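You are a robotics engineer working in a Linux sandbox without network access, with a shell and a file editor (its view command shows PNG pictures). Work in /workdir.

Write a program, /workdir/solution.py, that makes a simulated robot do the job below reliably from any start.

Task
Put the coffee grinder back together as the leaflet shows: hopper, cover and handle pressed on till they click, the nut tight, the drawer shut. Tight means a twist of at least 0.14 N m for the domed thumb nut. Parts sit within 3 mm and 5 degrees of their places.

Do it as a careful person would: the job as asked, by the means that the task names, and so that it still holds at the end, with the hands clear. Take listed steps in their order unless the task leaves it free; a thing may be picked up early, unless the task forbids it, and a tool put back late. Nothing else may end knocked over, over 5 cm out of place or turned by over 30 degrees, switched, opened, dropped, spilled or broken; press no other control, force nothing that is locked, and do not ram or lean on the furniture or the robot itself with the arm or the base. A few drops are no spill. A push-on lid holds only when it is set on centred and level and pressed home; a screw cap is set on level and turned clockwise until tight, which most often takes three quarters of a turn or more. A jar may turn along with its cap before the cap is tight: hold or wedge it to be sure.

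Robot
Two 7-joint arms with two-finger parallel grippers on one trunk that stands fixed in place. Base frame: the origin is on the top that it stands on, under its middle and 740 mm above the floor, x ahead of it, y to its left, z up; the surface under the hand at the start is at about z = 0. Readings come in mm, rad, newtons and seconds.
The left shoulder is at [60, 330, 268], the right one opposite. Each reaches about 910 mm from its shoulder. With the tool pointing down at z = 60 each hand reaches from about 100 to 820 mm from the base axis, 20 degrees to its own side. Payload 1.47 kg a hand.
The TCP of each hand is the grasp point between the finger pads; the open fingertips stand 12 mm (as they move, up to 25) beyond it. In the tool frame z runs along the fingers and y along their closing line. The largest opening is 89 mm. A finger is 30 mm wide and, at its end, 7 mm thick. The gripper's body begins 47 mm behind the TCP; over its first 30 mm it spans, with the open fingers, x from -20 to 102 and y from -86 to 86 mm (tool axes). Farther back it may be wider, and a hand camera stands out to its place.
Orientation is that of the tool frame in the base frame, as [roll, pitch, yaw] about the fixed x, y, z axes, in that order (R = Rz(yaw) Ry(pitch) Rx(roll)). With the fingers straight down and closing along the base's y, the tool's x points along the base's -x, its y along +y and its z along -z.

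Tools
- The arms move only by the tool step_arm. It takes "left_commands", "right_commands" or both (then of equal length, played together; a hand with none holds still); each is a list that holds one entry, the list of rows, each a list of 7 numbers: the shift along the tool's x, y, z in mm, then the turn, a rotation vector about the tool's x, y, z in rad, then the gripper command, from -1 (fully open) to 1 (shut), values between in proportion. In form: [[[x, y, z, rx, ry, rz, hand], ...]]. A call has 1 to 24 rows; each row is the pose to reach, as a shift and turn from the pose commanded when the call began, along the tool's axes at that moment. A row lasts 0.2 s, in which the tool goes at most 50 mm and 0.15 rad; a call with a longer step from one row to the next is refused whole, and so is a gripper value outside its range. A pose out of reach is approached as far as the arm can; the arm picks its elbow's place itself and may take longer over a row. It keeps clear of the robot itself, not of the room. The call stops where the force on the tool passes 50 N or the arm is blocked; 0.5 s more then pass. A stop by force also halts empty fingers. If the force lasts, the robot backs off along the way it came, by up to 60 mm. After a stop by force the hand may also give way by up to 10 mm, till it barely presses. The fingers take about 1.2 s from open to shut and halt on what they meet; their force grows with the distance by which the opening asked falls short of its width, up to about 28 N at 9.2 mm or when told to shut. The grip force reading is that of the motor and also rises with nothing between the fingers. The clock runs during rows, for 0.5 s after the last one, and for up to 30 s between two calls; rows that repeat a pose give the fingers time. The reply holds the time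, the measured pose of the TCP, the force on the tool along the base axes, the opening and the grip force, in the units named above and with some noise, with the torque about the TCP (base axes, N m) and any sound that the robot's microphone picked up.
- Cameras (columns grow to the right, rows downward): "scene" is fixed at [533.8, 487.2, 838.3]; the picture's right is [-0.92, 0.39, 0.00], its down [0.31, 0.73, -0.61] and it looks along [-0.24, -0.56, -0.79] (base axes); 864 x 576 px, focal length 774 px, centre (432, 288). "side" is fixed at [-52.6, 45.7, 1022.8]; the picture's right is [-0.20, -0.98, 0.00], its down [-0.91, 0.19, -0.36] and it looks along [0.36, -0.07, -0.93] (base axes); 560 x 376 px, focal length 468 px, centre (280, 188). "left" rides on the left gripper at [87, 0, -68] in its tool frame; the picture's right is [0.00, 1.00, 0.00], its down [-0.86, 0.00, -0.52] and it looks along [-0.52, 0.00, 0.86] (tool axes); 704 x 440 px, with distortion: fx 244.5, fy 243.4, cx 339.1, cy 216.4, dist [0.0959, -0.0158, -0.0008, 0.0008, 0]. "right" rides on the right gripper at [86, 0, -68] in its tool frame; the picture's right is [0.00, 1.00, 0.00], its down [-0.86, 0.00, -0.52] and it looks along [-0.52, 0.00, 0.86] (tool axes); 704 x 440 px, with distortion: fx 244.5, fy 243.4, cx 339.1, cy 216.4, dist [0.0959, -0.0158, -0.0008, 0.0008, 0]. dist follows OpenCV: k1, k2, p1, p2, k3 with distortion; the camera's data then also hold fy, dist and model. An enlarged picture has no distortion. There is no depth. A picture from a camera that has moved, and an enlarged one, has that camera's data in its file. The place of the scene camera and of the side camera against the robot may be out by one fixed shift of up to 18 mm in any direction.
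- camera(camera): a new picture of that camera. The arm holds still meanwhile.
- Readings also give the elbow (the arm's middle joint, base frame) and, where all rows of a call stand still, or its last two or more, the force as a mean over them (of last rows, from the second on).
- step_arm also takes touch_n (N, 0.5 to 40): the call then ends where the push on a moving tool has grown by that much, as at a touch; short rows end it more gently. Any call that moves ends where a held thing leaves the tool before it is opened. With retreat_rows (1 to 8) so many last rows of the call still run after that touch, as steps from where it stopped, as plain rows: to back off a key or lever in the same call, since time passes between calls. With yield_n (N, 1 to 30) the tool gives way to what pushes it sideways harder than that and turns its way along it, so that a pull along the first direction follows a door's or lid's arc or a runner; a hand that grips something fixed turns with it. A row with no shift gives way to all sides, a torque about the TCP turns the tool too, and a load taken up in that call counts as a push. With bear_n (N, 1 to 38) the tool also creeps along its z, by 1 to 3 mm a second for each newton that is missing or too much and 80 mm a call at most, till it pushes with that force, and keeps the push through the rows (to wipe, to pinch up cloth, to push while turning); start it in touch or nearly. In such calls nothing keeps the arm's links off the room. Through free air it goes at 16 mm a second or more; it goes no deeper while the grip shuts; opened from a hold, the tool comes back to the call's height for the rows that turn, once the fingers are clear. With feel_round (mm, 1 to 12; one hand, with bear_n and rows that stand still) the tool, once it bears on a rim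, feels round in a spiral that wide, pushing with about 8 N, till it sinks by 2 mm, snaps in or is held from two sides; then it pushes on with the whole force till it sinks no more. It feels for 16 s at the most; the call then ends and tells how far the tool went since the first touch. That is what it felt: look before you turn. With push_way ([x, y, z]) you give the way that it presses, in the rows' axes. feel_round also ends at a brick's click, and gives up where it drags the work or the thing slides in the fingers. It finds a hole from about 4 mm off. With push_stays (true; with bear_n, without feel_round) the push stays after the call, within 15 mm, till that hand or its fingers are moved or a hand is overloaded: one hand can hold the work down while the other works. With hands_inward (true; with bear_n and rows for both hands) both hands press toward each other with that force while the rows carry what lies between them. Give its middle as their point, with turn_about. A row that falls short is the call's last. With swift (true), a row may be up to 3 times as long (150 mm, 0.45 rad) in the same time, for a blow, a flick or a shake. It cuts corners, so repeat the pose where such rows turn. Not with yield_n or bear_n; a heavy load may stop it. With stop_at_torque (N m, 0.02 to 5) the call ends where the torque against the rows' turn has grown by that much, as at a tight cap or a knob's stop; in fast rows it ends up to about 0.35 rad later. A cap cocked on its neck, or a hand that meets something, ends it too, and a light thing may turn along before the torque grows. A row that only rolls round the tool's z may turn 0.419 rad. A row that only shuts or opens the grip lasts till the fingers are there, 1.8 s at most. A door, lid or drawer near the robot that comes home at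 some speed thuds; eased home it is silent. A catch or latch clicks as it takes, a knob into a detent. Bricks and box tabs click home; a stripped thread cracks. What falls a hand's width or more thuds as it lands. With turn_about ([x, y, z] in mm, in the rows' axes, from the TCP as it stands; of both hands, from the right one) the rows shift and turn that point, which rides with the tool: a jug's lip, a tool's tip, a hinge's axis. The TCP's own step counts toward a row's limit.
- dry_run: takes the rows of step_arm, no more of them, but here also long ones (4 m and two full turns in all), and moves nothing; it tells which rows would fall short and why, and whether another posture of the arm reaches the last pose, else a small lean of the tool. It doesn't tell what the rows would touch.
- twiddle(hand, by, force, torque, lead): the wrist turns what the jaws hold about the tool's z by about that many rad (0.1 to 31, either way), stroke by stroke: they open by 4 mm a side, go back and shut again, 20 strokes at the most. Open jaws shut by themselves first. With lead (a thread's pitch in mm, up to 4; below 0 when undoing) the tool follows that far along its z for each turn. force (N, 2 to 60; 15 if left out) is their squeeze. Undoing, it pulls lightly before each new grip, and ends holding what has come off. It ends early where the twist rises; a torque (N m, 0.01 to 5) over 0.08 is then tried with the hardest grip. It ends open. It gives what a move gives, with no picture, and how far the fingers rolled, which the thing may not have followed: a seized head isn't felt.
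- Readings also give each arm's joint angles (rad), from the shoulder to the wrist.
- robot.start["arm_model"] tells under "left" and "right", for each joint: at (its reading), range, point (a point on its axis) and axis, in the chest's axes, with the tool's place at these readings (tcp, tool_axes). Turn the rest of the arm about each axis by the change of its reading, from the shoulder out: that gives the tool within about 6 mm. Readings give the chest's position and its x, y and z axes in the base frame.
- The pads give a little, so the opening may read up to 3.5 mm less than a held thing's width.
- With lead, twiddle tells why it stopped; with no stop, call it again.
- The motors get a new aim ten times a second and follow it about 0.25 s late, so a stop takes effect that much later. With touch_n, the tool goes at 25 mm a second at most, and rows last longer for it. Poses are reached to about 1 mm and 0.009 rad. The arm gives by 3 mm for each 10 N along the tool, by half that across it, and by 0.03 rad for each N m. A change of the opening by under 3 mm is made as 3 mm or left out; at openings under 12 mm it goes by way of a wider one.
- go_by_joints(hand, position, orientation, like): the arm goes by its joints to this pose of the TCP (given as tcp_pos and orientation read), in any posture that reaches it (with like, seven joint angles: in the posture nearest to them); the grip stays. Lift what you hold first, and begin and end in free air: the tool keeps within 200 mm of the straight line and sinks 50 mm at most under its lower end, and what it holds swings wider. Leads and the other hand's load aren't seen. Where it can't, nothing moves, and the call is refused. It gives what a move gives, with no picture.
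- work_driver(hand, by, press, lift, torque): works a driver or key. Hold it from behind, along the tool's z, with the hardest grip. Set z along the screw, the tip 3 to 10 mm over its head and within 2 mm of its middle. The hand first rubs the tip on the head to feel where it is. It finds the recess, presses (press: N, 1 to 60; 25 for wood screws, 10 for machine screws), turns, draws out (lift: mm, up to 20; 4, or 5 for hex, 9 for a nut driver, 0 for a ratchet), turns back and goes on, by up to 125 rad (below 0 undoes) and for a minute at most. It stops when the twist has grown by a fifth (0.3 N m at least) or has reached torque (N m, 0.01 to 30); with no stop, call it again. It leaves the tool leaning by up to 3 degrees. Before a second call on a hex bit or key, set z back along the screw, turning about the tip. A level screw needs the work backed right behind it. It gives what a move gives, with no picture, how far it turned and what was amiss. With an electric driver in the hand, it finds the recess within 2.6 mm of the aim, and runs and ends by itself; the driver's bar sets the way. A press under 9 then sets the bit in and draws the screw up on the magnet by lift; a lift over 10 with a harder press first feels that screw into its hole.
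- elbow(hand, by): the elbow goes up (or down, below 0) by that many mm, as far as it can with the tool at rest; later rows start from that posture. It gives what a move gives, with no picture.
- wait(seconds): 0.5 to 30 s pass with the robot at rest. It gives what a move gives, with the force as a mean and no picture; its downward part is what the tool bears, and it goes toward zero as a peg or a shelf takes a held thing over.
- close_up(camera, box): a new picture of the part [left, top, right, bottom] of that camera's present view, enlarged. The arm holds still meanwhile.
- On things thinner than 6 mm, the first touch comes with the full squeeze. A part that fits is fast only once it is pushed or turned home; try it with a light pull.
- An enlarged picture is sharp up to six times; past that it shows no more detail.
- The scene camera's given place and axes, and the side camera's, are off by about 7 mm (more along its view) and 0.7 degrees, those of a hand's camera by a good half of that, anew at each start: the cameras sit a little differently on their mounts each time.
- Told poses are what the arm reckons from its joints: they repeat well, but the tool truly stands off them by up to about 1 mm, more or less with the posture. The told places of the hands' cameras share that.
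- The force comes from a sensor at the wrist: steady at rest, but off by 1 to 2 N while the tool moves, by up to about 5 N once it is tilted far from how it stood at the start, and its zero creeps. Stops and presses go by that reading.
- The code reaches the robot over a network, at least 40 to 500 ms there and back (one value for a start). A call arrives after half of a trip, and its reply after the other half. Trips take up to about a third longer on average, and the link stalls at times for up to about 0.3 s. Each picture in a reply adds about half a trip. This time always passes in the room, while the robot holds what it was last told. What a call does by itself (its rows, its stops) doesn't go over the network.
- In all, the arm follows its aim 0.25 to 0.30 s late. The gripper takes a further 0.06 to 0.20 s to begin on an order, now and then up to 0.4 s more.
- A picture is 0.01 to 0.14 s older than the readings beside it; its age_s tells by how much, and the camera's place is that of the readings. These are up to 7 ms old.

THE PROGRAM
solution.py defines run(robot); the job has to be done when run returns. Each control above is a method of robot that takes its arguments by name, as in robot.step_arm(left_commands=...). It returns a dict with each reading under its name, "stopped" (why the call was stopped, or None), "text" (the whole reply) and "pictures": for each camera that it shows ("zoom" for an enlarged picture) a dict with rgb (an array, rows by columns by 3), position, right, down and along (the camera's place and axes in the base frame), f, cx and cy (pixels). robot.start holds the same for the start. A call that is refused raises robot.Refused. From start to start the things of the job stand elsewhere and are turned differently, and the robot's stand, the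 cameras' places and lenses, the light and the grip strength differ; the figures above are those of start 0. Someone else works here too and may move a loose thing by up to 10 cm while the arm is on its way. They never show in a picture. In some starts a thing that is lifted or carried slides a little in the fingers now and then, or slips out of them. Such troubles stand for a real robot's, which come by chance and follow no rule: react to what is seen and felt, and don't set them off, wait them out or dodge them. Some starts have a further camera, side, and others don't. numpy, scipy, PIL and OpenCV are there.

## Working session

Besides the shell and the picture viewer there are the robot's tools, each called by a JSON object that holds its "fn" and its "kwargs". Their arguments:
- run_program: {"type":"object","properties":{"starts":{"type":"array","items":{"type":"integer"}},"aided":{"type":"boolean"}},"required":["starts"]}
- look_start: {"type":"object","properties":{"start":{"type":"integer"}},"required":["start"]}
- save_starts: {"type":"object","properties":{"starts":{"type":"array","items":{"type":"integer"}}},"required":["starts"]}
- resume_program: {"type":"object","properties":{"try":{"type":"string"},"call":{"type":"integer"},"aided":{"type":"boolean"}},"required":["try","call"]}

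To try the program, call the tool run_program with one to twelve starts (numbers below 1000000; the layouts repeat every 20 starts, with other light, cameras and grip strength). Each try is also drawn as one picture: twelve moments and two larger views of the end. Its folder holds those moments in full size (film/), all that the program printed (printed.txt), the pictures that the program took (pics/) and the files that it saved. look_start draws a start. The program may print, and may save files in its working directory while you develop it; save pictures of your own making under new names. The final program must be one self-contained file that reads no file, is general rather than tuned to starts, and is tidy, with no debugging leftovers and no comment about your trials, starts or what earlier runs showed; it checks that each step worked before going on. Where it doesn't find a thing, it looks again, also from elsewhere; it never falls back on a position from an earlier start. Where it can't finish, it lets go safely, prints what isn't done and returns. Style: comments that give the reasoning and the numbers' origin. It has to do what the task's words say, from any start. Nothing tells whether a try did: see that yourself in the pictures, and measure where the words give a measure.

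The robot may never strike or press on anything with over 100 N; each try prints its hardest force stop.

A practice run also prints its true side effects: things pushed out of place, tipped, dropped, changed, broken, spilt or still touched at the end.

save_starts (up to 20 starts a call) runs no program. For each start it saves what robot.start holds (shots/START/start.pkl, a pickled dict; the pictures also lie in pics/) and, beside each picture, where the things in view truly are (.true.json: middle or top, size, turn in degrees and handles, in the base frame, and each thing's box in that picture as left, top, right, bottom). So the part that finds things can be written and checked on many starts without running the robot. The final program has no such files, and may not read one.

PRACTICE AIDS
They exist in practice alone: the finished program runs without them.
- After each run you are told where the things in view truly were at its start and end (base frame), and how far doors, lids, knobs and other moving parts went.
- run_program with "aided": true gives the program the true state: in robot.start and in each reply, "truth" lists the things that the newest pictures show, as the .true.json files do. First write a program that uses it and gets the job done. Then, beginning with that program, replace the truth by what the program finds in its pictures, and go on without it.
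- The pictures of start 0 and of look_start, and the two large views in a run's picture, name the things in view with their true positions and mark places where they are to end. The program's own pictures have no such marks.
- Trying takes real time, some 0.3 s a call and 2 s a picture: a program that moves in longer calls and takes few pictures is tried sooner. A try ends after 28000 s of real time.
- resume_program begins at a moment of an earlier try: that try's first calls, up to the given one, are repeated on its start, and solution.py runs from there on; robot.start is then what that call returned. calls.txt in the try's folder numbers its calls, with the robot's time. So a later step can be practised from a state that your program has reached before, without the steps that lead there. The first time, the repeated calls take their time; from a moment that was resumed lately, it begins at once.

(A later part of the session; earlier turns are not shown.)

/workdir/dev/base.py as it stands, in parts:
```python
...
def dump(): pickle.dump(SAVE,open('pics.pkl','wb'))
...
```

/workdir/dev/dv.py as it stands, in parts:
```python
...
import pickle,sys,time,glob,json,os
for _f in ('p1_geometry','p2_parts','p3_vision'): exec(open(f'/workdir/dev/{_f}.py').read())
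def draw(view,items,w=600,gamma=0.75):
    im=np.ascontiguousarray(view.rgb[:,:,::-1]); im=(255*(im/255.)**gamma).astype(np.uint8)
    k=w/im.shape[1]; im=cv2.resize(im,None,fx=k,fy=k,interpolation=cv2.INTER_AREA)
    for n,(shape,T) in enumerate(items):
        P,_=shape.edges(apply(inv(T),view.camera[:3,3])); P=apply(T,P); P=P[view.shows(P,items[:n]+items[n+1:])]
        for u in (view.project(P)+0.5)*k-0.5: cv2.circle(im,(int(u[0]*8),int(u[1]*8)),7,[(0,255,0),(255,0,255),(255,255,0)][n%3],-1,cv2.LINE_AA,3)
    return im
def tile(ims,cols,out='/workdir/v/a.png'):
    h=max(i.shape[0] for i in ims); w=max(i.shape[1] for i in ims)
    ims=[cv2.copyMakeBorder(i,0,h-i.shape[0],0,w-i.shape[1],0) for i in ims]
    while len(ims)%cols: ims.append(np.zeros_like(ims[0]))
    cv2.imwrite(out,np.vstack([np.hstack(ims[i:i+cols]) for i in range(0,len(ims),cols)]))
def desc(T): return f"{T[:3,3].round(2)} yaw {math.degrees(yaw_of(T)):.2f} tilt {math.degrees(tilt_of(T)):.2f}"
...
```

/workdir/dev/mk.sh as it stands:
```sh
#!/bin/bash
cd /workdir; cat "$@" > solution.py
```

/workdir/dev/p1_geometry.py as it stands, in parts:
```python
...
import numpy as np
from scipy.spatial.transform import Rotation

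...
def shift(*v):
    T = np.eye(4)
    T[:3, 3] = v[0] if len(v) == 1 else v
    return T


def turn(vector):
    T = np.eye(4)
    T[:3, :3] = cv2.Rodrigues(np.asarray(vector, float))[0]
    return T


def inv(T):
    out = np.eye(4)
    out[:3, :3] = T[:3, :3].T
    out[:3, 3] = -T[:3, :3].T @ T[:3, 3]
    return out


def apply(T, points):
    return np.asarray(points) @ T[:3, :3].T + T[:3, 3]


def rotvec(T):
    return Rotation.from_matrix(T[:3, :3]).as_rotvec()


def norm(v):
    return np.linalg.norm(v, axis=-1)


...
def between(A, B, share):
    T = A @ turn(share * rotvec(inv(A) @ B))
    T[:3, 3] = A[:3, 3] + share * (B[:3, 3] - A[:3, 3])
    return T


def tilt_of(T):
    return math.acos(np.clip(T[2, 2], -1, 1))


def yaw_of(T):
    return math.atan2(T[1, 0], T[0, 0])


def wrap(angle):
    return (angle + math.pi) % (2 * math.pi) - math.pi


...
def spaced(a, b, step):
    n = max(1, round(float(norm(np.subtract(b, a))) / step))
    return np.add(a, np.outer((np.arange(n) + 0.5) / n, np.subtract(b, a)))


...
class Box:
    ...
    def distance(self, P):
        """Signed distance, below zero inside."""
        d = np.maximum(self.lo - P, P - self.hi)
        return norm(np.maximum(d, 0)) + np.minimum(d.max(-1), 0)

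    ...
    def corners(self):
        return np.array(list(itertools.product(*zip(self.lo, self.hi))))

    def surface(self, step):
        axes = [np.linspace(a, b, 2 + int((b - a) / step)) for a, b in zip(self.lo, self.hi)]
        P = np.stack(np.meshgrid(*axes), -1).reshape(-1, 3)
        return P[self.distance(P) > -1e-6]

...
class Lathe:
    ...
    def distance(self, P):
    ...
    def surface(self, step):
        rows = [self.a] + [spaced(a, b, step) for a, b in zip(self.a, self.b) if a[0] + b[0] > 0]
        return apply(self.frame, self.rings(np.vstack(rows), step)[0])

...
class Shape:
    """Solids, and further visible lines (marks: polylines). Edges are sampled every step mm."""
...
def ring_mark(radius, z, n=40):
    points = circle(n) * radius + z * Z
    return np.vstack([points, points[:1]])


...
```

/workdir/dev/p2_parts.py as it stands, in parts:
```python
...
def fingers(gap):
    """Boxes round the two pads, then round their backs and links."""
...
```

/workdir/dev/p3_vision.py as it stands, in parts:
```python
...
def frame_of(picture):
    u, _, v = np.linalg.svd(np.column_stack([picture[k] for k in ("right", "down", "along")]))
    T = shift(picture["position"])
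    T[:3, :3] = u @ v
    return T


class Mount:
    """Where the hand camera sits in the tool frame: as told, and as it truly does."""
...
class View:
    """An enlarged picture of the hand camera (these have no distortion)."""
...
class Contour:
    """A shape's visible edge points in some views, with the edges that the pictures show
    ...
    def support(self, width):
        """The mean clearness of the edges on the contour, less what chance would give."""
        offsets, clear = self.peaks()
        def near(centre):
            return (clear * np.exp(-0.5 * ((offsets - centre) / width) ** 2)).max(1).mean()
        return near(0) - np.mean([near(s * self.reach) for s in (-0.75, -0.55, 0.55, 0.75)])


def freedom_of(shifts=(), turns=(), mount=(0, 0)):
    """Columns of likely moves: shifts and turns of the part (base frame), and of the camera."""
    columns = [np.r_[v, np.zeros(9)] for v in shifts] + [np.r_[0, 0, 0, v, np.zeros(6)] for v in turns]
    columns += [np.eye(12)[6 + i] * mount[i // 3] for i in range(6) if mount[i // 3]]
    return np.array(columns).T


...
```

View /workdir/v/a.png

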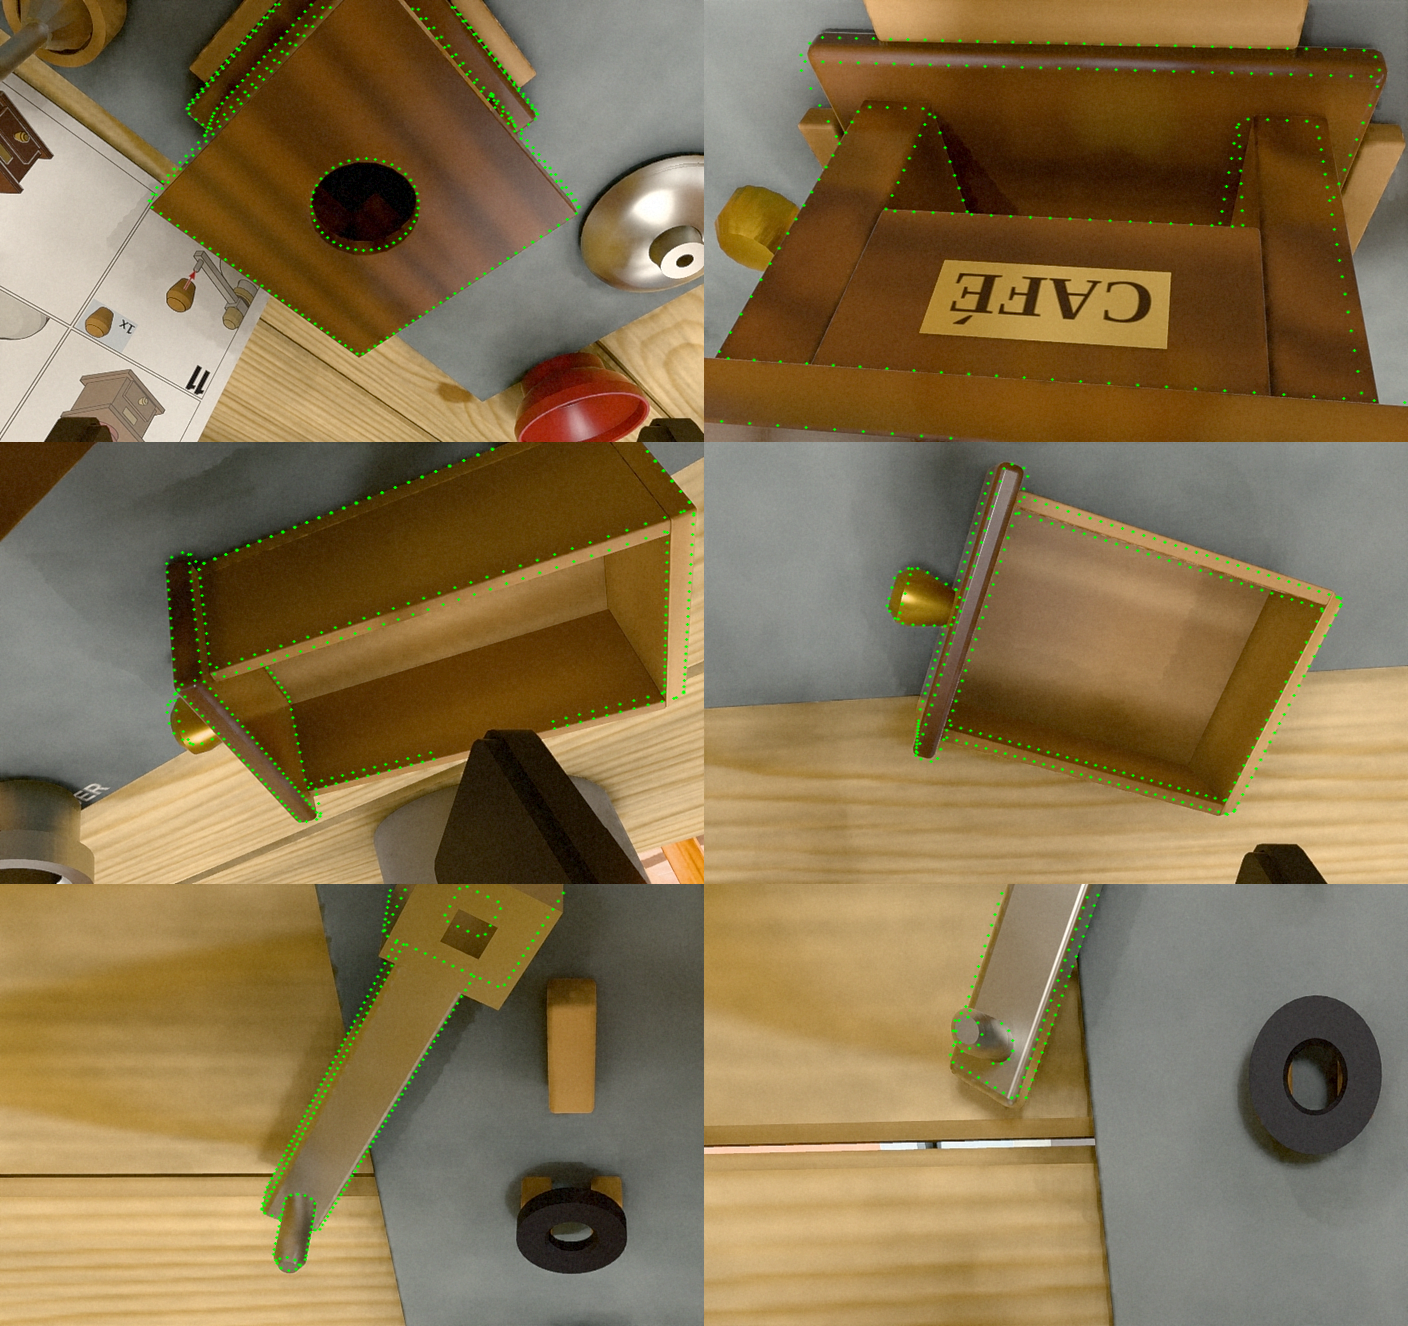

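```bash
cd /workdir; sed -i 's/^from scipy.spatial.transform import Rotation/from scipy.spatial import cKDTree\nfrom scipy.spatial.transform import Rotation/' dev/p1_geometry.py
cat > dev/p4_motion.py <<'E'

# ============================================================================
# The arm, the room that it moves in, and its motions
# ============================================================================

DOWN = np.diag([-1.0, 1.0, -1.0, 1.0])  # fingers straight down, closing along y
BOARD_TOP = 10.0


class Trouble(Exception):
    """A step did not go as planned."""


class Chain:
    """One arm's kinematics, from the arm model in the start's readings."""

    def __init__(self, start, side):
        model = start["arm_model"][side]
        chest = shift(start["chest position"])
        chest[:3, :3] = np.array(start["chest axes"]).T
        self.at, self.range = np.array(model["at"]), np.array(model["range"])
        self.points = apply(chest, model["point"])
        self.axes = np.array(model["axis"]) @ chest[:3, :3].T
        self.axes /= norm(self.axes)[:, None]
        tool = shift(model["tcp"])
        tool[:3, :3] = Rotation.from_matrix(np.array(model["tool_axes"]).T).as_matrix()
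        self.tool = chest @ tool

    def forward(self, q):
        """The tool's pose, and a point on and the direction of each joint's axis."""
        R, p = np.eye(3), np.zeros(3)
        points, axes = np.empty((7, 3)), np.empty((7, 3))
        for i, angle in enumerate(q - self.at):
            points[i], axes[i] = R @ self.points[i] + p, R @ self.axes[i]
            R = R @ cv2.Rodrigues(self.axes[i] * angle)[0]
            p = points[i] - R @ self.points[i]
        T = shift(p)
        T[:3, :3] = R
        return T @ self.tool, points, axes

    def solve(self, T, seed=None):
        """Joint angles with the elbow up, as the arm itself holds it, or None. Poses near a
        stretched arm, a straight wrist or the end of the last joint's range count as out of reach."""
        reach = T[:3, 3] - 247 * T[:3, 2] - self.points[1]
        if norm(reach) > 730:
            return None
        if seed is None:
            azimuth = math.atan2(reach[1], reach[0])
            seed = np.array([-azimuth, 0.3, 0.15, 1.6, 0, 1.3, 0])
            seed[6] = -yaw_of(inv(self.forward(seed)[0]) @ T)
        q = np.array(seed, float)
        for _ in range(30):
            now, points, axes = self.forward(q)
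            error = np.r_[T[:3, 3] - now[:3, 3], 200 * rotvec(T @ inv(now)), 100 * (0.15 - q[2])]
            if norm(error) < 0.5:
                q[6] = wrap(q[6])
                ok = 0.62 < q[3] < 2.85 and 0.4 < q[5] < 2.75 and abs(q[6]) < 2.9 and abs(q[4]) < 2
                return q if ok else None
            J = np.vstack([np.cross(axes, now[:3, 3] - points).T, 200 * axes.T, 100 * np.eye(7)[2]])
            step = np.linalg.solve(J.T @ J + 30 * np.eye(7), J.T @ error)
            q += step * min(1, 0.5 / np.abs(step).max())
        return None

    def links(self, q):
        """Centres of balls of LINK_RADIUS that hold the forearm and the wrist."""
        T, points, _ = self.forward(q)
        bend = points[6] - 97 * T[:3, 2]
        return np.vstack([spaced(points[3], points[4], 45), points[4], bend, (bend + points[6]) / 2])


LINK_RADIUS = 68
PALM_CLOUD = np.vstack([b.surface(14) for b in PALM])


class Room:
    """What is known to be where. The furniture is given from the housing, which is wedged on
    its work board; all sizes are measured in the pictures and rounded outward."""

    BOARD = Box((-205, 95), (-235, 235), (-10, 0))
    FURNITURE = [Box((-270, 400), (-420, -360), (-10, 900)),   # the bench's side wall
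                 Box((285, 400), (-420, 650), (-10, 900)),     # its back wall
                 Box((-45, 200), (330, 560), (-10, 115))]      # laundry on its left end
    LEAFLET_FOOT, LEAFLET_SLOPE = 108.0, 0.70                  # x of its foot, and dx/dz
    # The robot's own camera post and feet, in the base frame.
    TRUNK = [Box((-150, 100), (-45, 45), (0, 130)), Box((-150, 55), (-35, 35), (0, 900)),
             Box((-10, 130), (260, 400), (0, 330)), Box((-10, 130), (-400, -260), (0, 330))]

    def __init__(self):
        self.bench = None             # the housing's place, without its slight turn
        self.things = {}              # name: (shape, pose)
        self.other_arm = np.zeros((0, 3))

    def ground(self, P):
        """The height of the board or of the bench's top under each point."""
        q = apply(inv(self.bench), P)[..., :2]
        on = np.all((q > self.BOARD.lo[:2]) & (q < self.BOARD.hi[:2]), -1)
        return self.bench[2, 3] - np.where(on, 0, BOARD_TOP)

    def to_furniture(self, P):
        distances = [box.distance(P) for box in self.TRUNK]
        if self.bench is not None:
            q = apply(inv(self.bench), P)
            distances += [box.distance(q) for box in self.FURNITURE]
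            leaflet = self.LEAFLET_FOOT + self.LEAFLET_SLOPE * (q[:, 2] + BOARD_TOP) - q[:, 0]
            distances.append(np.maximum(leaflet / math.hypot(1, self.LEAFLET_SLOPE), q[:, 1] - 190))
        return np.min(distances)

    def to_ground(self, P):
        if self.bench is None:
            return P[:, 2].min() - 200
        q = apply(inv(self.bench), P)
        return min(self.BOARD.distance(q).min(), q[:, 2].min() + BOARD_TOP)

    def others(self, *names):
        return [thing for name, thing in self.things.items() if name not in names]

    def obstacles(self, *skip):
        return Obstacles(self, self.others(*skip))


class Obstacles:
    """The room with some of its things, ready for many questions of distance."""

    def __init__(self, room, things):
        self.room = room
        self.cloud = np.vstack([[[0, 0, -1e4]]] + [apply(T, shape.cloud) for shape, T in things])
        self.tree = cKDTree(self.cloud)

    def to_hand(self, tool, gap, ground=True):
        """The distance from the gripper to things and furniture, and (up to 30) to the ground."""
        boxes = fingers(gap)
        own = apply(tool, np.vstack([PALM_CLOUD] + [b.corners() for b in boxes]))
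        P = apply(inv(tool), self.cloud)
        P = P[np.all((P > (-94, -120, -215)) & (P < (134, 120, 55)), 1)]
        least = min(30, self.room.to_furniture(own))
        for box in boxes + PALM:
            near = P[np.all((P > box.lo - least) & (P < box.hi + least), 1)]
            if len(near):
                least = min(least, box.distance(near).min())
        return min(least, self.room.to_ground(own)) if ground else least

    def to_load(self, points):
        return min(self.tree.query(points, distance_upper_bound=40)[0].min(), self.room.to_furniture(points))

    def to_links(self, centres):
        least = self.to_load_centres(centres) - LINK_RADIUS
        if len(self.room.other_arm):
            least = min(least, norm(centres[:, None] - self.room.other_arm).min() - 2 * LINK_RADIUS)
        return least

    def to_load_centres(self, centres):
        return min(self.tree.query(centres, distance_upper_bound=120)[0].min(), self.room.to_furniture(centres))


def tool_pose(reading, side):
    T = shift(reading[side + "_tcp_pos"])
    T[:3, :3] = Rotation.from_euler("xyz", reading[side + "_orientation"]).as_matrix()
    return T


class Hand:
    """One hand. Rows are reckoned from the measured pose, so that errors don't add up."""

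    def __init__(self, robot, side, room):
        self.robot, self.side, self.room = robot, side, room
        self.chain = Chain(robot.start, side)
        self.read(robot.start)
        self.asked_gap = WIDEST
        self.load = None  # the shape that it holds, and its pose in the tool frame
        self.mount = Mount(inv(self.T) @ frame_of(robot.start["pictures"][side]))

    def read(self, reply):
        self.reply = reply
        self.T = tool_pose(reply, self.side)
        self.q = np.array(reply[self.side + "_joint angles"])
        self.gap = reply[self.side + "_finger_gap"]
        self.force = np.array(reply[self.side + "_ft_force"])
        self.torque = np.array(reply[self.side + "_torque"])
        return reply

    def play(self, poses, **options):
        """Runs through the poses. Only a call with options may be stopped."""
        grip = float(np.clip(1 - 2 * self.asked_gap / WIDEST, -1, 1))
        base = self.T
        for i in range(0, len(poses), 24):
            steps = [inv(base) @ T for T in poses[i:i + 24]]
            rows = [[*map(float, T[:3, 3]), *map(float, rotvec(T)), grip] for T in steps]
            reply = self.read(self.robot.step_arm(**{self.side + "_commands": [rows]}, **options))
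            base = base @ steps[-1]
            if reply["stopped"]:
                if not options:
                    raise Trouble(reply["stopped"])
                break
        return reply

    def line(self, T, step=30.0, rest=1, **options):
        n = math.ceil(max(norm(T[:3, 3] - self.T[:3, 3]) / step, norm(rotvec(inv(self.T) @ T)) / 0.12, 1))
        return self.play([between(self.T, T, (i + 1) / n) for i in range(n)] + [T] * rest, **options)

    def settle(self, T, step=10.0):
        """The arm stops up to 1 mm off its aim; small further moves take that out."""
        for _ in range(4):
            self.line(T, step)
            if norm(self.T[:3, 3] - T[:3, 3]) < 0.25 and norm(rotvec(inv(self.T) @ T)) < 0.004:
                break

    def set_gap(self, gap):
        self.asked_gap = float(np.clip(gap, 0, WIDEST))
        self.play([self.T])
        return self.play([self.T] * 2)

    def clearance(self, obstacles, q):
        T = self.chain.forward(q)[0]
        least = min(obstacles.to_hand(T, self.gap), obstacles.to_links(self.chain.links(q)))
        if self.load:
            points = apply(T @ self.load[1], self.load[0].cloud[::3])
            least = min(least, obstacles.to_load(points), self.room.to_ground(points))
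        return least

    def joint_line(self, a, b, step):
        n = math.ceil(max(np.abs(b - a) * [700, 700, 400, 500, 250, 250, 110]) / step + 1e-6)
        return [a + (b - a) * (i + 1) / n for i in range(n)]

    def route(self, goal, obstacles):
        """Joint angles along a way to the goal that keeps clear of everything: straight in joint
        space if that will do, else over higher places at its ends or nearer the shoulder."""
        start = self.chain.solve(self.T, self.q)
        start = self.q if start is None else start

        def above(q):
            T = self.chain.forward(q)[0]
            inward = (self.chain.points[1] - T[:3, 3]) * [1, 1, 0]
            for up, back in ((0, 0), (50, 0), (110, 0), (60, 60), (180, 0), (130, 70), (250, 0),
                             (220, 110), (120, 170), (230, 230)):
                via = self.chain.solve(shift(up * Z + back * inward / norm(inward)) @ T, q)
                if via is not None and abs(via[6] - q[6]) < 2:
                    yield via if up else q

        known = {}

        def clear(a, b, margin):
            """Near the ends of the way it needs only as much room as the ends have."""
            key = a.tobytes() + b.tobytes() + bytes([margin])
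            if key not in known:
                steps = self.joint_line(a, b, 14)
                known[key] = all(
                    self.clearance(obstacles, q) >= min(margin, *(
                        room - 1.5 + 40 * np.abs(q - end).max() for end, room in ends))
                    for q in steps[2::4] + steps[::4] + steps[1::2])
            return known[key]

        ends = [(q, self.clearance(obstacles, q)) for q in (start, goal)]
        ways = [(start, a, b, goal) for a in above(start) for b in above(goal)]
        ways.sort(key=lambda way: sum(len(self.joint_line(a, b, 5)) for a, b in zip(way, way[1:])))
        for margin in (22, 10):
            for way in ways:
                legs = [(a, b) for a, b in zip(way, way[1:]) if a is not b]
                if all(clear(a, b, margin) for a, b in legs):
                    return [q for a, b in legs for q in self.joint_line(a, b, 22 if self.load else 28)]
        return None

    def travel(self, T, *skip):
        """Goes to a pose through free air."""
        goal = self.chain.solve(T)
        way = None if goal is None else self.route(goal, self.room.obstacles(*skip))
        if way is None:
            raise Trouble("no free way for the arm")
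        # The model is a few mm off the readings; that is blended out along the way.
        off = self.T @ inv(self.chain.forward(way[0] * 2 - way[1] if len(way) > 1 else goal)[0])
        poses = [self.T]
        for q in way:
            pose = self.chain.forward(q)[0]
            n = math.ceil(max(norm(pose[:3, 3] - poses[-1][:3, 3]) / 45,
                              norm(rotvec(inv(pose) @ poses[-1])) / 0.14, 1))
            poses += [between(poses[-1], pose, (i + 1) / n) for i in range(n)]
        self.play(poses[1:] + [poses[-1]])
        if norm(self.T[:3, 3] - T[:3, 3]) > 2:
            self.line(T)
        if norm(self.T[:3, 3] - T[:3, 3]) > 6:
            raise Trouble("the arm fell short")

    def look(self, point, half):
        """An enlarged picture of what lies within half mm of a point."""
        lens = self.robot.start["pictures"][self.side]
        p = apply(inv(self.T @ self.mount.true), point)
        p[2] = max(p[2], 30)
        size = np.array(lens["rgb"].shape[1::-1])
        # Past six times an enlarged picture gains no detail.
        box = size / 2 * np.clip(half * lens["f"] * norm(p) / p[2] ** 2 / (size[1] / 2), 1 / 6, 1)
        centre = np.clip(p[:2] / p[2] * lens["f"] + (lens["cx"], lens["cy"]), box, size - box)
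        reply = self.robot.close_up(camera=self.side, box=[int(v) for v in (*centre - box, *centre + box)])
        return View(reply["pictures"]["zoom"], self.mount, self.gap)

    def viewpoints(self, point, distance, obstacles):
        """Reachable tool poses, nearest first, whose camera has the point at this distance and
        above the fingers in its picture; each with the direction from the point to the camera."""
        found = []
        for yaw, lean, off in itertools.product(np.arange(12) * math.pi / 6, (-0.5, -0.25, 0, 0.25, 0.5),
                                                (0.08, 0.4)):
            T = turn(yaw * Z) @ DOWN @ turn(lean * Y)
            camera = T @ self.mount.true
            back = camera[:3, :3] @ (math.sin(off) * Y - math.cos(off) * Z)
            T[:3, 3] = point + distance * back - camera[:3, 3]
            q = self.chain.solve(T)
            if q is not None:
                found.append((norm((q - self.q) * [2, 2, 0, 2, 1, 1, 0.5]), T, back, q))
        for _, T, back, q in sorted(found, key=lambda f: f[0]):
            if self.clearance(obstacles, q) > 14:
                yield T, back

E
sed -i "s/'p3_vision')/'p3_vision','p4_motion')/" dev/dv.py
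cat > dev/t4.py <<'E'
exec(open('dev/dv.py').read())
class R: pass
for s in (0,3,7,12):
    r=R(); r.start=pickle.load(open(f'shots/{s}/start.pkl','rb')); room=Room(); h=Hand(r,'left',room)
    t=time.time(); q=h.chain.solve(h.T); print(q.round(2),h.q,time.time()-t, desc(h.chain.forward(h.q)[0]),desc(h.T), h.mount.told[:3,3].round(2))
print(desc(h.chain.forward(np.array([0.552, 0.597, 0.087, 1.557, 0.148, 1.255, -2.59]))[0]), '480.3 -21.4 103.8')
print(desc(h.chain.forward(np.array([0.665, -0.314, 0.714, 2.613, 0.058, 0.712, 1.258]))[0]), '160.  -22.1 132.8')
for P in [(475,-250,42),(475,-350,42),(502,-309,30),(432,-389,30),(453,-438,30),(475,-280,150),(475,-280,200),(475,-230,190),(420,-155,300),(152,-60,30),(172,152,40),(229,173,50),(274,237,60)]:
    az=math.atan2(P[1]-330,P[0]-60); out=[]
    for lean in np.radians([0,5,10,15,20,25,30,35,40,45]):
        q=h.chain.solve(shift(P)@turn((az+math.pi)*Z)@DOWN@turn(lean*Y))
        if q is not None: print(P,round(math.degrees(lean)),q.round(2)); break
    else: print(P,'none')
E
python3 dev/t4.py
```

```text
[ 0.68  0.05  0.15  1.51 -0.01  1.58 -2.31] [ 7.770e-01  5.100e-02  4.700e-02  1.515e+00 -2.000e-03  1.576e+00
 -2.318e+00] 0.0011947154998779297 [390.58 -25.36 390.2 ] yaw -179.99 tilt 179.97 [390.7 -25.5 390.4] yaw 179.97 tilt 179.98 [ 87.    -1.08 -68.4 ]
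[ 0.56  0.16  0.15  1.63 -0.02  1.35 -2.43] [ 0.508  0.166  0.213  1.627 -0.037  1.353 -2.416] 0.0007715225219726562 [462.43  -8.81 303.05] yaw 179.99 tilt 179.92 [462.6  -8.9 303. ] yaw 179.98 tilt 179.97 [ 86.2   -0.98 -68.7 ]
[ 0.49  0.28  0.15  1.4  -0.04  1.46 -2.51] [ 0.356  0.288  0.314  1.4   -0.087  1.466 -2.475] 0.0007824897766113281 [515.14  11.45 329.71] yaw -179.99 tilt 179.89 [515.3  11.6 329.3] yaw 179.97 tilt 179.91 [ 86.    -0.76 -68.4 ]
[ 0.51 -0.21  0.15  2.08  0.03  1.27 -2.49] [ 0.808 -0.206 -0.117  2.075 -0.024  1.272 -2.442] 0.000934600830078125 [384.93  67.52 291.58] yaw 179.96 tilt 179.94 [385.4  68.  291.8] yaw -179.98 tilt 179.97 [ 85.5   -0.21 -68.6 ]
[480.51 -20.83 103.32] yaw 179.16 tilt 161.49 480.3 -21.4 103.8
[159.64 -21.94 132.62] yaw -3.33 tilt 169.94 160.  -22.1 132.8
(475, -250, 42) 0 [ 0.89  1.16  0.15  0.77 -0.15  1.21  0.05]
(475, -350, 42) 20 [ 0.97  1.26  0.15  0.7  -0.18  0.83  0.06]
(502, -309, 30) 15 [ 0.91  1.25  0.15  0.73 -0.17  0.91  0.06]
(432, -389, 30) 25 [ 1.03  1.28  0.15  0.76 -0.19  0.68  0.07]
(453, -438, 30) none
(475, -280, 150) 10 [ 0.9   0.96  0.15  0.88 -0.14  1.13  0.05]
(475, -280, 200) 10 [ 0.92  0.97  0.15  0.71 -0.13  1.29  0.04]
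(475, -230, 190) 0 [ 0.88  0.99  0.15  0.65 -0.13  1.5   0.04]
(420, -155, 300) 0 [ 0.83  0.47  0.15  1.2  -0.07  1.47  0.04]
(152, -60, 30) 0 [ 1.18  0.17  0.15  2.5  -0.06  0.47  0.04]
(172, 152, 40) none
(229, 173, 50) none
(274, 237, 60) none
```

```bash
cd /workdir; python3 - <<'E'
s=open('dev/p4_motion.py').read()
s=s.replace("""200 * rotvec(T @ inv(now)), 100 * (0.15 - q[2])]
            if norm(error) < 0.5:
                q[6] = wrap(q[6])
                ok = 0.62 < q[3] < 2.85 and 0.4 < q[5] < 2.75 and abs(q[6]) < 2.9 and abs(q[4]) < 2""","""200 * rotvec(T @ inv(now)), 100 * (0.15 - q[2])]
            if norm(error) < 0.5:
                q[6] = wrap(q[6])
                ok = 0.6 < q[3] < 3.08 and 0.2 < q[5] < 2.75 and abs(q[6]) < 2.85 and abs(q[4]) < 1.4""")
s=s.replace("""        # The model is a few mm off the readings; that is blended out along the way.
        off = self.T @ inv(self.chain.forward(way[0] * 2 - way[1] if len(way) > 1 else goal)[0])
""","")
open('dev/p4_motion.py','w').write(s)
E
python3 dev/t4.py | tail -13
cat > dev/dtail.py <<'E'

# ---- dev only
import pickle, time
def desc(T): return f"{T[:3,3].round(2)} yaw {math.degrees(yaw_of(T)):.2f} tilt {math.degrees(tilt_of(T)):.2f}"
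SHAPES={'grounds drawer':('drawer',DRAWER),'burr ring':('ring',RING),'burr spindle':('spindle',SPINDLE),'knurled collar':('collar',COLLAR),'fibre washer':('washer',WASHER),'grinder crank':('crank',CRANK),'bean hopper':('hopper',HOPPER),'hopper cover':('cover',COVER),'domed thumb nut':('nut',NUT),'crank handle':('handle',HANDLE),'grinder housing':('housing',HOUSING)}
def truth(reply):
    out={}
    for t in reply.get('truth',[]):
        if t['name'] in SHAPES:
            n,s=SHAPES[t['name']]; yaw=t['yaw']+(90 if n in('drawer','housing') else 0)
            out[n]=(s,shift(t['centre'])@turn(Z*math.radians(yaw))@shift(-s.middle))
    return out
def packed(v): return dict(rgb=v.rgb,focal=v.focal,centre=v.centre,tool=v.tool,gap=2*(v.fingers[0].lo[1]+2),told=v.mount.told,true=v.mount.true)
E
cat > dev/e4.py <<'E'
def run(robot):
    room=Room(); L=Hand(robot,'left',room); Q=Hand(robot,'right',room)
    room.things=truth(robot.start); room.bench=shift(room.things['housing'][1][:3,3].round())
    if Q.T[1,3]>-480: Q.line(shift(280,-280,620)@DOWN,40)
    room.other_arm=np.vstack([Q.chain.links(Q.q),Q.T[:3,3]-40*Q.T[:3,2],Q.T[:3,3]-120*Q.T[:3,2]])
    out={}
    for name,dist,n in (('housing',230,6),('drawer',190,4),('crank',160,4),('nut',140,3),('washer',140,3),('collar',140,3),('spindle',200,3),('hopper',170,3),('cover',170,3),('handle',140,3),('ring',150,3)):
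        shape,T=room.things[name]; P=apply(T,shape.middle); dirs=[]
        t=time.time()
        for V,back in L.viewpoints(P,dist,room.obstacles()):
            if any(back@d>0.8 for d in dirs): continue
            t1=time.time()
            try: L.travel(V)
            except Trouble as e: print('trouble',e); continue
            v=L.look(P,shape.radius*0.9); out.setdefault(name,[]).append(packed(v)); dirs.append(back)
            print(name,L.q,L.chain.solve(V).round(2),(L.T[:3,3]-V[:3,3]).round(1),round(t1-t,1),round(time.time()-t1,1)); t=time.time()
            if len(dirs)==n: break
    pickle.dump(out,open('pics.pkl','wb'))
    print(open('/workdir/dev/mk.sh').read())
E
dev/mk.sh dev/p[1-4]_*.py dev/dtail.py dev/e4.py
```

```text
(475, -250, 42) 0 [ 0.89  1.16  0.15  0.77 -0.15  1.21  0.05]
(475, -350, 42) 20 [ 0.97  1.26  0.15  0.7  -0.18  0.83  0.06]
(502, -309, 30) 15 [ 0.91  1.25  0.15  0.73 -0.17  0.91  0.06]
(432, -389, 30) 25 [ 1.03  1.28  0.15  0.76 -0.19  0.68  0.07]
(453, -438, 30) none
(475, -280, 150) 10 [ 0.9   0.96  0.15  0.88 -0.14  1.13  0.05]
(475, -280, 200) 10 [ 0.92  0.97  0.15  0.71 -0.13  1.29  0.04]
(475, -230, 190) 0 [ 0.88  0.99  0.15  0.65 -0.13  1.5   0.04]
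(420, -155, 300) 0 [ 0.83  0.47  0.15  1.2  -0.07  1.47  0.04]
(152, -60, 30) 0 [ 1.18  0.17  0.15  2.5  -0.06  0.47  0.04]
(172, 152, 40) none
(229, 173, 50) 0 [ 0.64 -0.47  0.15  3.08  0.13  0.53 -0.09]
(274, 237, 60) 0 [ 0.3  -0.51  0.15  3.06  0.13  0.59 -0.09]
```

{"fn": "run_program", "kwargs": {"starts": [13], "aided": true}}

```text
start 13: the program ran to its end; ended at 256 s after 98 calls; force stops 0; side effects: none; picture: runs/007_start13/film.png
truly, at the start (base frame, mm): grounds drawer middle [200.0, -278.0, 29.0], turned -34.0 degrees; burr ring middle [249.0, 189.0, 16.0], turned 4.0 degrees; burr spindle middle [425.0, -230.0, 86.0], turned -90.0 degrees; knurled collar middle [425.0, -300.0, 20.0], turned -90.0 degrees; fibre washer middle [365.0, -300.0, 20.0], turned -90.0 degrees; grinder crank middle [323.0, -260.0, 30.0], turned -90.0 degrees; bean hopper middle [413.0, 118.0, 32.0], turned 113.0 degrees; hopper cover middle [181.0, -48.0, 29.0], turned -116.0 degrees; domed thumb nut middle [370.0, -230.0, 20.0], turned -90.0 degrees; crank handle middle [186.0, 160.0, 17.0], turned -74.0 degrees; coffee grinder leaflet middle [584.0, -269.0, 133.0], turned -92.0 degrees; grinder housing middle [370.0, -105.0, 58.0], turned -90.0 degrees; coffee grinder work board middle [315.0, -105.0, 21.0], turned -90.0 degrees
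truly, at the end (base frame, mm): grounds drawer middle [200.0, -278.0, 29.0], turned -34.0 degrees; burr ring middle [249.0, 189.0, 16.0], turned 4.0 degrees; burr spindle middle [425.0, -230.0, 86.0], turned -90.0 degrees; knurled collar middle [425.0, -300.0, 20.0], turned -90.0 degrees; fibre washer middle [365.0, -300.0, 20.0], turned -90.0 degrees; grinder crank middle [323.0, -260.0, 30.0], turned -90.0 degrees; bean hopper middle [413.0, 118.0, 32.0], turned 113.0 degrees; hopper cover middle [181.0, -48.0, 29.0], turned -116.0 degrees; domed thumb nut middle [370.0, -230.0, 20.0], turned -90.0 degrees; crank handle middle [218.0, 252.0, 17.0], turned -76.0 degrees; little blue t-shirt middle [436.0, 383.0, 35.0], its own corners (two of the hem, then the upper outer ends) [[361.0, 385.0, 2.0], [427.0, 390.0, 1.0], [489.0, 292.0, 1.0], [378.0, 465.0, 1.0]], the middle of its top edge [525.0, 360.0, 2.0], 21% lying open; coffee grinder work board middle [315.0, -105.0, 21.0], turned -90.0 degrees; grinder housing middle [370.0, -105.0, 58.0], turned -90.0 degrees; wax frame middle [205.0, 344.0, -298.0], turned -90.0 degrees
3  1.063  1.667] [0.95 0.71 0.15 1.45 0.15 0.87 2.02] [-0.7  0.2  0.1] 0.4 11.9
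washer [ 1.553  0.963 -0.606  1.127  0.524  1.203  0.976] [ 1.12  0.87  0.15  1.16 -0.13  1.12  1.27] [ 0.7  0.1 -0.2] 0.1 5.1
washer [ 1.573  0.848 -0.668  1.45   1.094  0.745  2.007] [0.98 0.72 0.15 1.52 0.29 0.48 2.41] [-0.6 -0.6 -0.2] 0.0 5.1
washer [ 1.454  0.862 -0.297  1.33  -0.34   0.845 -1.658] [ 1.15  0.85  0.15  1.3  -0.74  0.96 -1.47] [-0.4 -0.2  0.5] 0.1 12.0
collar [ 1.646  1.014 -0.71   1.218  0.422  0.991  1.021] [ 1.12  0.89  0.15  1.21 -0.42  0.99  1.43] [-0.   0.6 -0.5] 0.1 6.6
spindle [ 1.595  0.967 -0.848  0.92   0.419  1.463  1.503] [ 1.13  0.83  0.15  0.93 -0.36  1.45  1.82] [ 0.  -0.4  0.6] 0.1 2.9
spindle [ 1.143  0.918 -0.618  0.892  0.716  1.543  1.175] [0.79 0.84 0.15 0.92 0.14 1.42 1.39] [-0.  -0.   0.1] 0.0 3.5
spindle [ 1.491  0.894 -0.476  0.997 -0.138  1.375 -1.419] [ 1.17  0.86  0.15  0.97 -0.6   1.47 -1.23] [-0.3  0.3 -0.5] 0.0 8.1
hopper [ 1.353  0.552 -0.794  1.834  0.15   1.368 -0.567] [ 0.54  0.41  0.15  1.84 -0.23  1.38 -0.26] [ 0.2  0.1 -0.1] 0.1 5.7
hopper [ 1.864  1.044 -1.297  1.792  0.595  1.374  1.943] [ 0.74  0.48  0.15  1.81 -0.39  1.29  2.65] [ 0.4 -0.3  1. ] 0.0 8.9
hopper [ 1.18   0.618 -0.934  1.808  0.588  1.52   0.01 ] [0.27 0.41 0.15 1.85 0.14 1.35 0.36] [ 1.  -0.   0.2] 0.0 10.0
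cover [ 1.805  0.499 -0.688  1.85   0.335  1.426 -0.086] [1.07 0.41 0.15 1.85 0.03 1.38 0.17] [-0.8  1.2 -1.2] 0.1 8.5
cover [ 1.347  0.407 -0.323  1.911  0.368  1.321 -2.822] [ 0.92  0.39  0.15  1.93  0.21  1.27 -2.7 ] [ 0.6 -0.4 -0. ] 0.0 8.2
cover [ 1.606  0.03  -0.471  2.358  0.304  0.892  0.925] [0.98 0.03 0.15 2.36 0.29 0.88 0.93] [-1.1 -0.4  0.4] 0.0 9.2
handle [ 1.621 -0.223 -0.489  2.728 -0.33   1.105 -0.178] [ 1.   -0.2   0.15  2.73 -0.2   1.08 -0.3 ] [-0.2  0.7 -1.4] 0.2 5.9
handle [ 1.306 -0.155 -0.148  2.697 -0.159  0.836  2.85 ] [ 1.02 -0.16  0.15  2.7  -0.1   0.83  2.81] [ 0.8 -0.1  0. ] 0.0 7.3
handle [ 1.363 -0.206 -0.576  2.7    0.035  1.091  0.283] [ 0.65 -0.17  0.15  2.69  0.17  1.11  0.15] [-0.3 -0.2  0.3] 0.0 5.6
ring [ 1.545 -0.372 -0.508  2.838 -0.703  1.054 -0.518] [ 0.91 -0.34  0.15  2.86 -0.48  0.94 -0.7 ] [-0.7 -0.5 -0.1] 0.2 5.3
ring [ 1.033 -0.339  0.068  2.852 -0.264  0.785  2.349] [ 0.96 -0.34  0.15  2.85 -0.23  0.78  2.32] [0.1 0.8 0.1] 0.0 8.2
ring [ 1.211 -0.084 -0.436  2.58  -0.178  1.133 -0.143] [ 0.63 -0.08  0.15  2.58 -0.13  1.13 -0.19] [ 0.7 -0.5 -0. ] 0.0 6.5
#!/bin/bash
cd /workdir; cat "$@" > solution.py
```

```bash
cd /workdir; cat >> dev/dv.py <<'E'
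def unpack(d,m):
    v=View.__new__(View); v.rgb=d['rgb']; v.mount=m; v.focal=d['focal']; v.centre=d['centre']; v.size=np.array(v.rgb.shape[1::-1]); v.tool=d['tool']; v.slopes={}
    v.fingers=[Box(*zip(b.lo-2,b.hi+2)) for b in fingers(min(d['gap'],89))+PALM[:1]]; return v
def load(run,f='pics.pkl'):
    D=pickle.load(open(f'/workdir/runs/{run}/{f}','rb')); d=next(iter(D.values()))[0]; m=Mount(d['told']); m.true=d['true']
    return {k:[unpack(d,m) for d in v] for k,v in D.items()},m
def dims(build,par,T,views,freedom,rounds=3,fixed=(),span=1.5,others=()):
    par=dict(par)
    for r in range(rounds):
        T,s=fit(build(**par),T,views,freedom,3 if r==0 else 1.5,others)
        for k in par:
            if k in fixed: continue
            xs=par[k]+np.linspace(-span,span,7)/2**r; sc=[]
            for x in xs:
                c=Contour(build(**{**par,k:x}),T,views,1.5,others); sc.append(c.support(0.35))
            sc=np.array(sc); w=np.exp((sc-sc.max())/(np.ptp(sc)*0.15+1e-6)); par[k]=round(float(w@xs/w.sum()),2)
        print(desc(T),round(s,3),par,flush=True)
    return par,T
E
cat > dev/t5.py <<'E'
exec(open('dev/dv.py').read())
V,m=load('007_start13')
def hb(top=59,tz=86,bz=10,body=53,op=36,oz=44,hole=21,base=62,H=95):
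    return Shape([Box((-base,base),(-base,base),(0,bz)),Box((-top,top),(-top,top),(tz,H)),Box((-body,body),(op,body),(bz,tz)),Box((-body,body),(-body,-op),(bz,tz)),Box((-body,body),(-op,op),(oz,tz)),Box((44,body),(-op,op),(bz,oz))],step=4,marks=[ring_mark(hole,H)])
H=shift(370,-105,10)
for reach in (14,6,3):
    H,s=fit(hb(),H,V['housing'],freedom_of([0.5*X,0.5*Y],[0.01*Z],(reach/3,reach/1500)),reach); print(desc(H),s,(inv(m.told)@m.true)[:3,3].round(2),(rotvec(inv(m.told)@m.true)*200).round(2))
import inspect
par={k:v.default for k,v in inspect.signature(hb).parameters.items()}
par,H=dims(hb,par,H,V['housing'],freedom_of([X,Y],[0.01*Z],(2,0.01)),fixed=('H',),rounds=4)
print((inv(m.told)@m.true)[:3,3].round(2),(rotvec(inv(m.told)@m.true)*200).round(2))
pickle.dump(m.true,open('dev/m13.pkl','wb'))
tile([draw(v,[(hb(**par),H)],600) for v in V['housing']],3)
E
time python3 dev/t5.py
```

```text
[ 370.81 -105.37   10.  ] yaw 0.21 tilt 0.00 0.20734452270631296 [-4.19  0.4  -1.56] [ 1.28 -0.2  -2.22]
[ 370.81 -105.36   10.  ] yaw 0.28 tilt 0.00 0.20418742529892062 [-4.4   0.49 -1.63] [ 1.38  0.01 -2.33]
[ 370.8  -105.38   10.  ] yaw 0.24 tilt 0.00 0.2052973929017601 [-4.26  0.42 -1.61] [ 1.3  -0.13 -2.27]
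[ 370.82 -105.36   10.  ] yaw 0.18 tilt 0.00 0.21 {'top': 59.0, 'tz': 85.4, 'bz': 8.84, 'body': 52.02, 'op': 36.42, 'oz': 44.92, 'hole': 21.06, 'base': 62.1, 'H': 95}
[ 370.82 -105.36   10.  ] yaw 0.22 tilt 0.00 0.335 {'top': 59.01, 'tz': 85.31, 'bz': 8.31, 'body': 51.88, 'op': 36.31, 'oz': 45.14, 'hole': 21.16, 'base': 61.96, 'H': 95}
[ 370.82 -105.35   10.  ] yaw 0.11 tilt 0.00 0.361 {'top': 59.03, 'tz': 85.29, 'bz': 8.17, 'body': 51.85, 'op': 36.31, 'oz': 45.15, 'hole': 21.17, 'base': 61.89, 'H': 95}
[ 370.81 -105.35   10.  ] yaw 0.07 tilt 0.00 0.362 {'top': 59.05, 'tz': 85.31, 'bz': 8.1, 'body': 51.84, 'op': 36.32, 'oz': 45.16, 'hole': 21.18, 'base': 61.86, 'H': 95}
[-4.03 -0.42 -1.45] [ 0.47 -0.29 -1.61]
real	0m13.015s
user	0m13.290s
sys	0m0.339s
```

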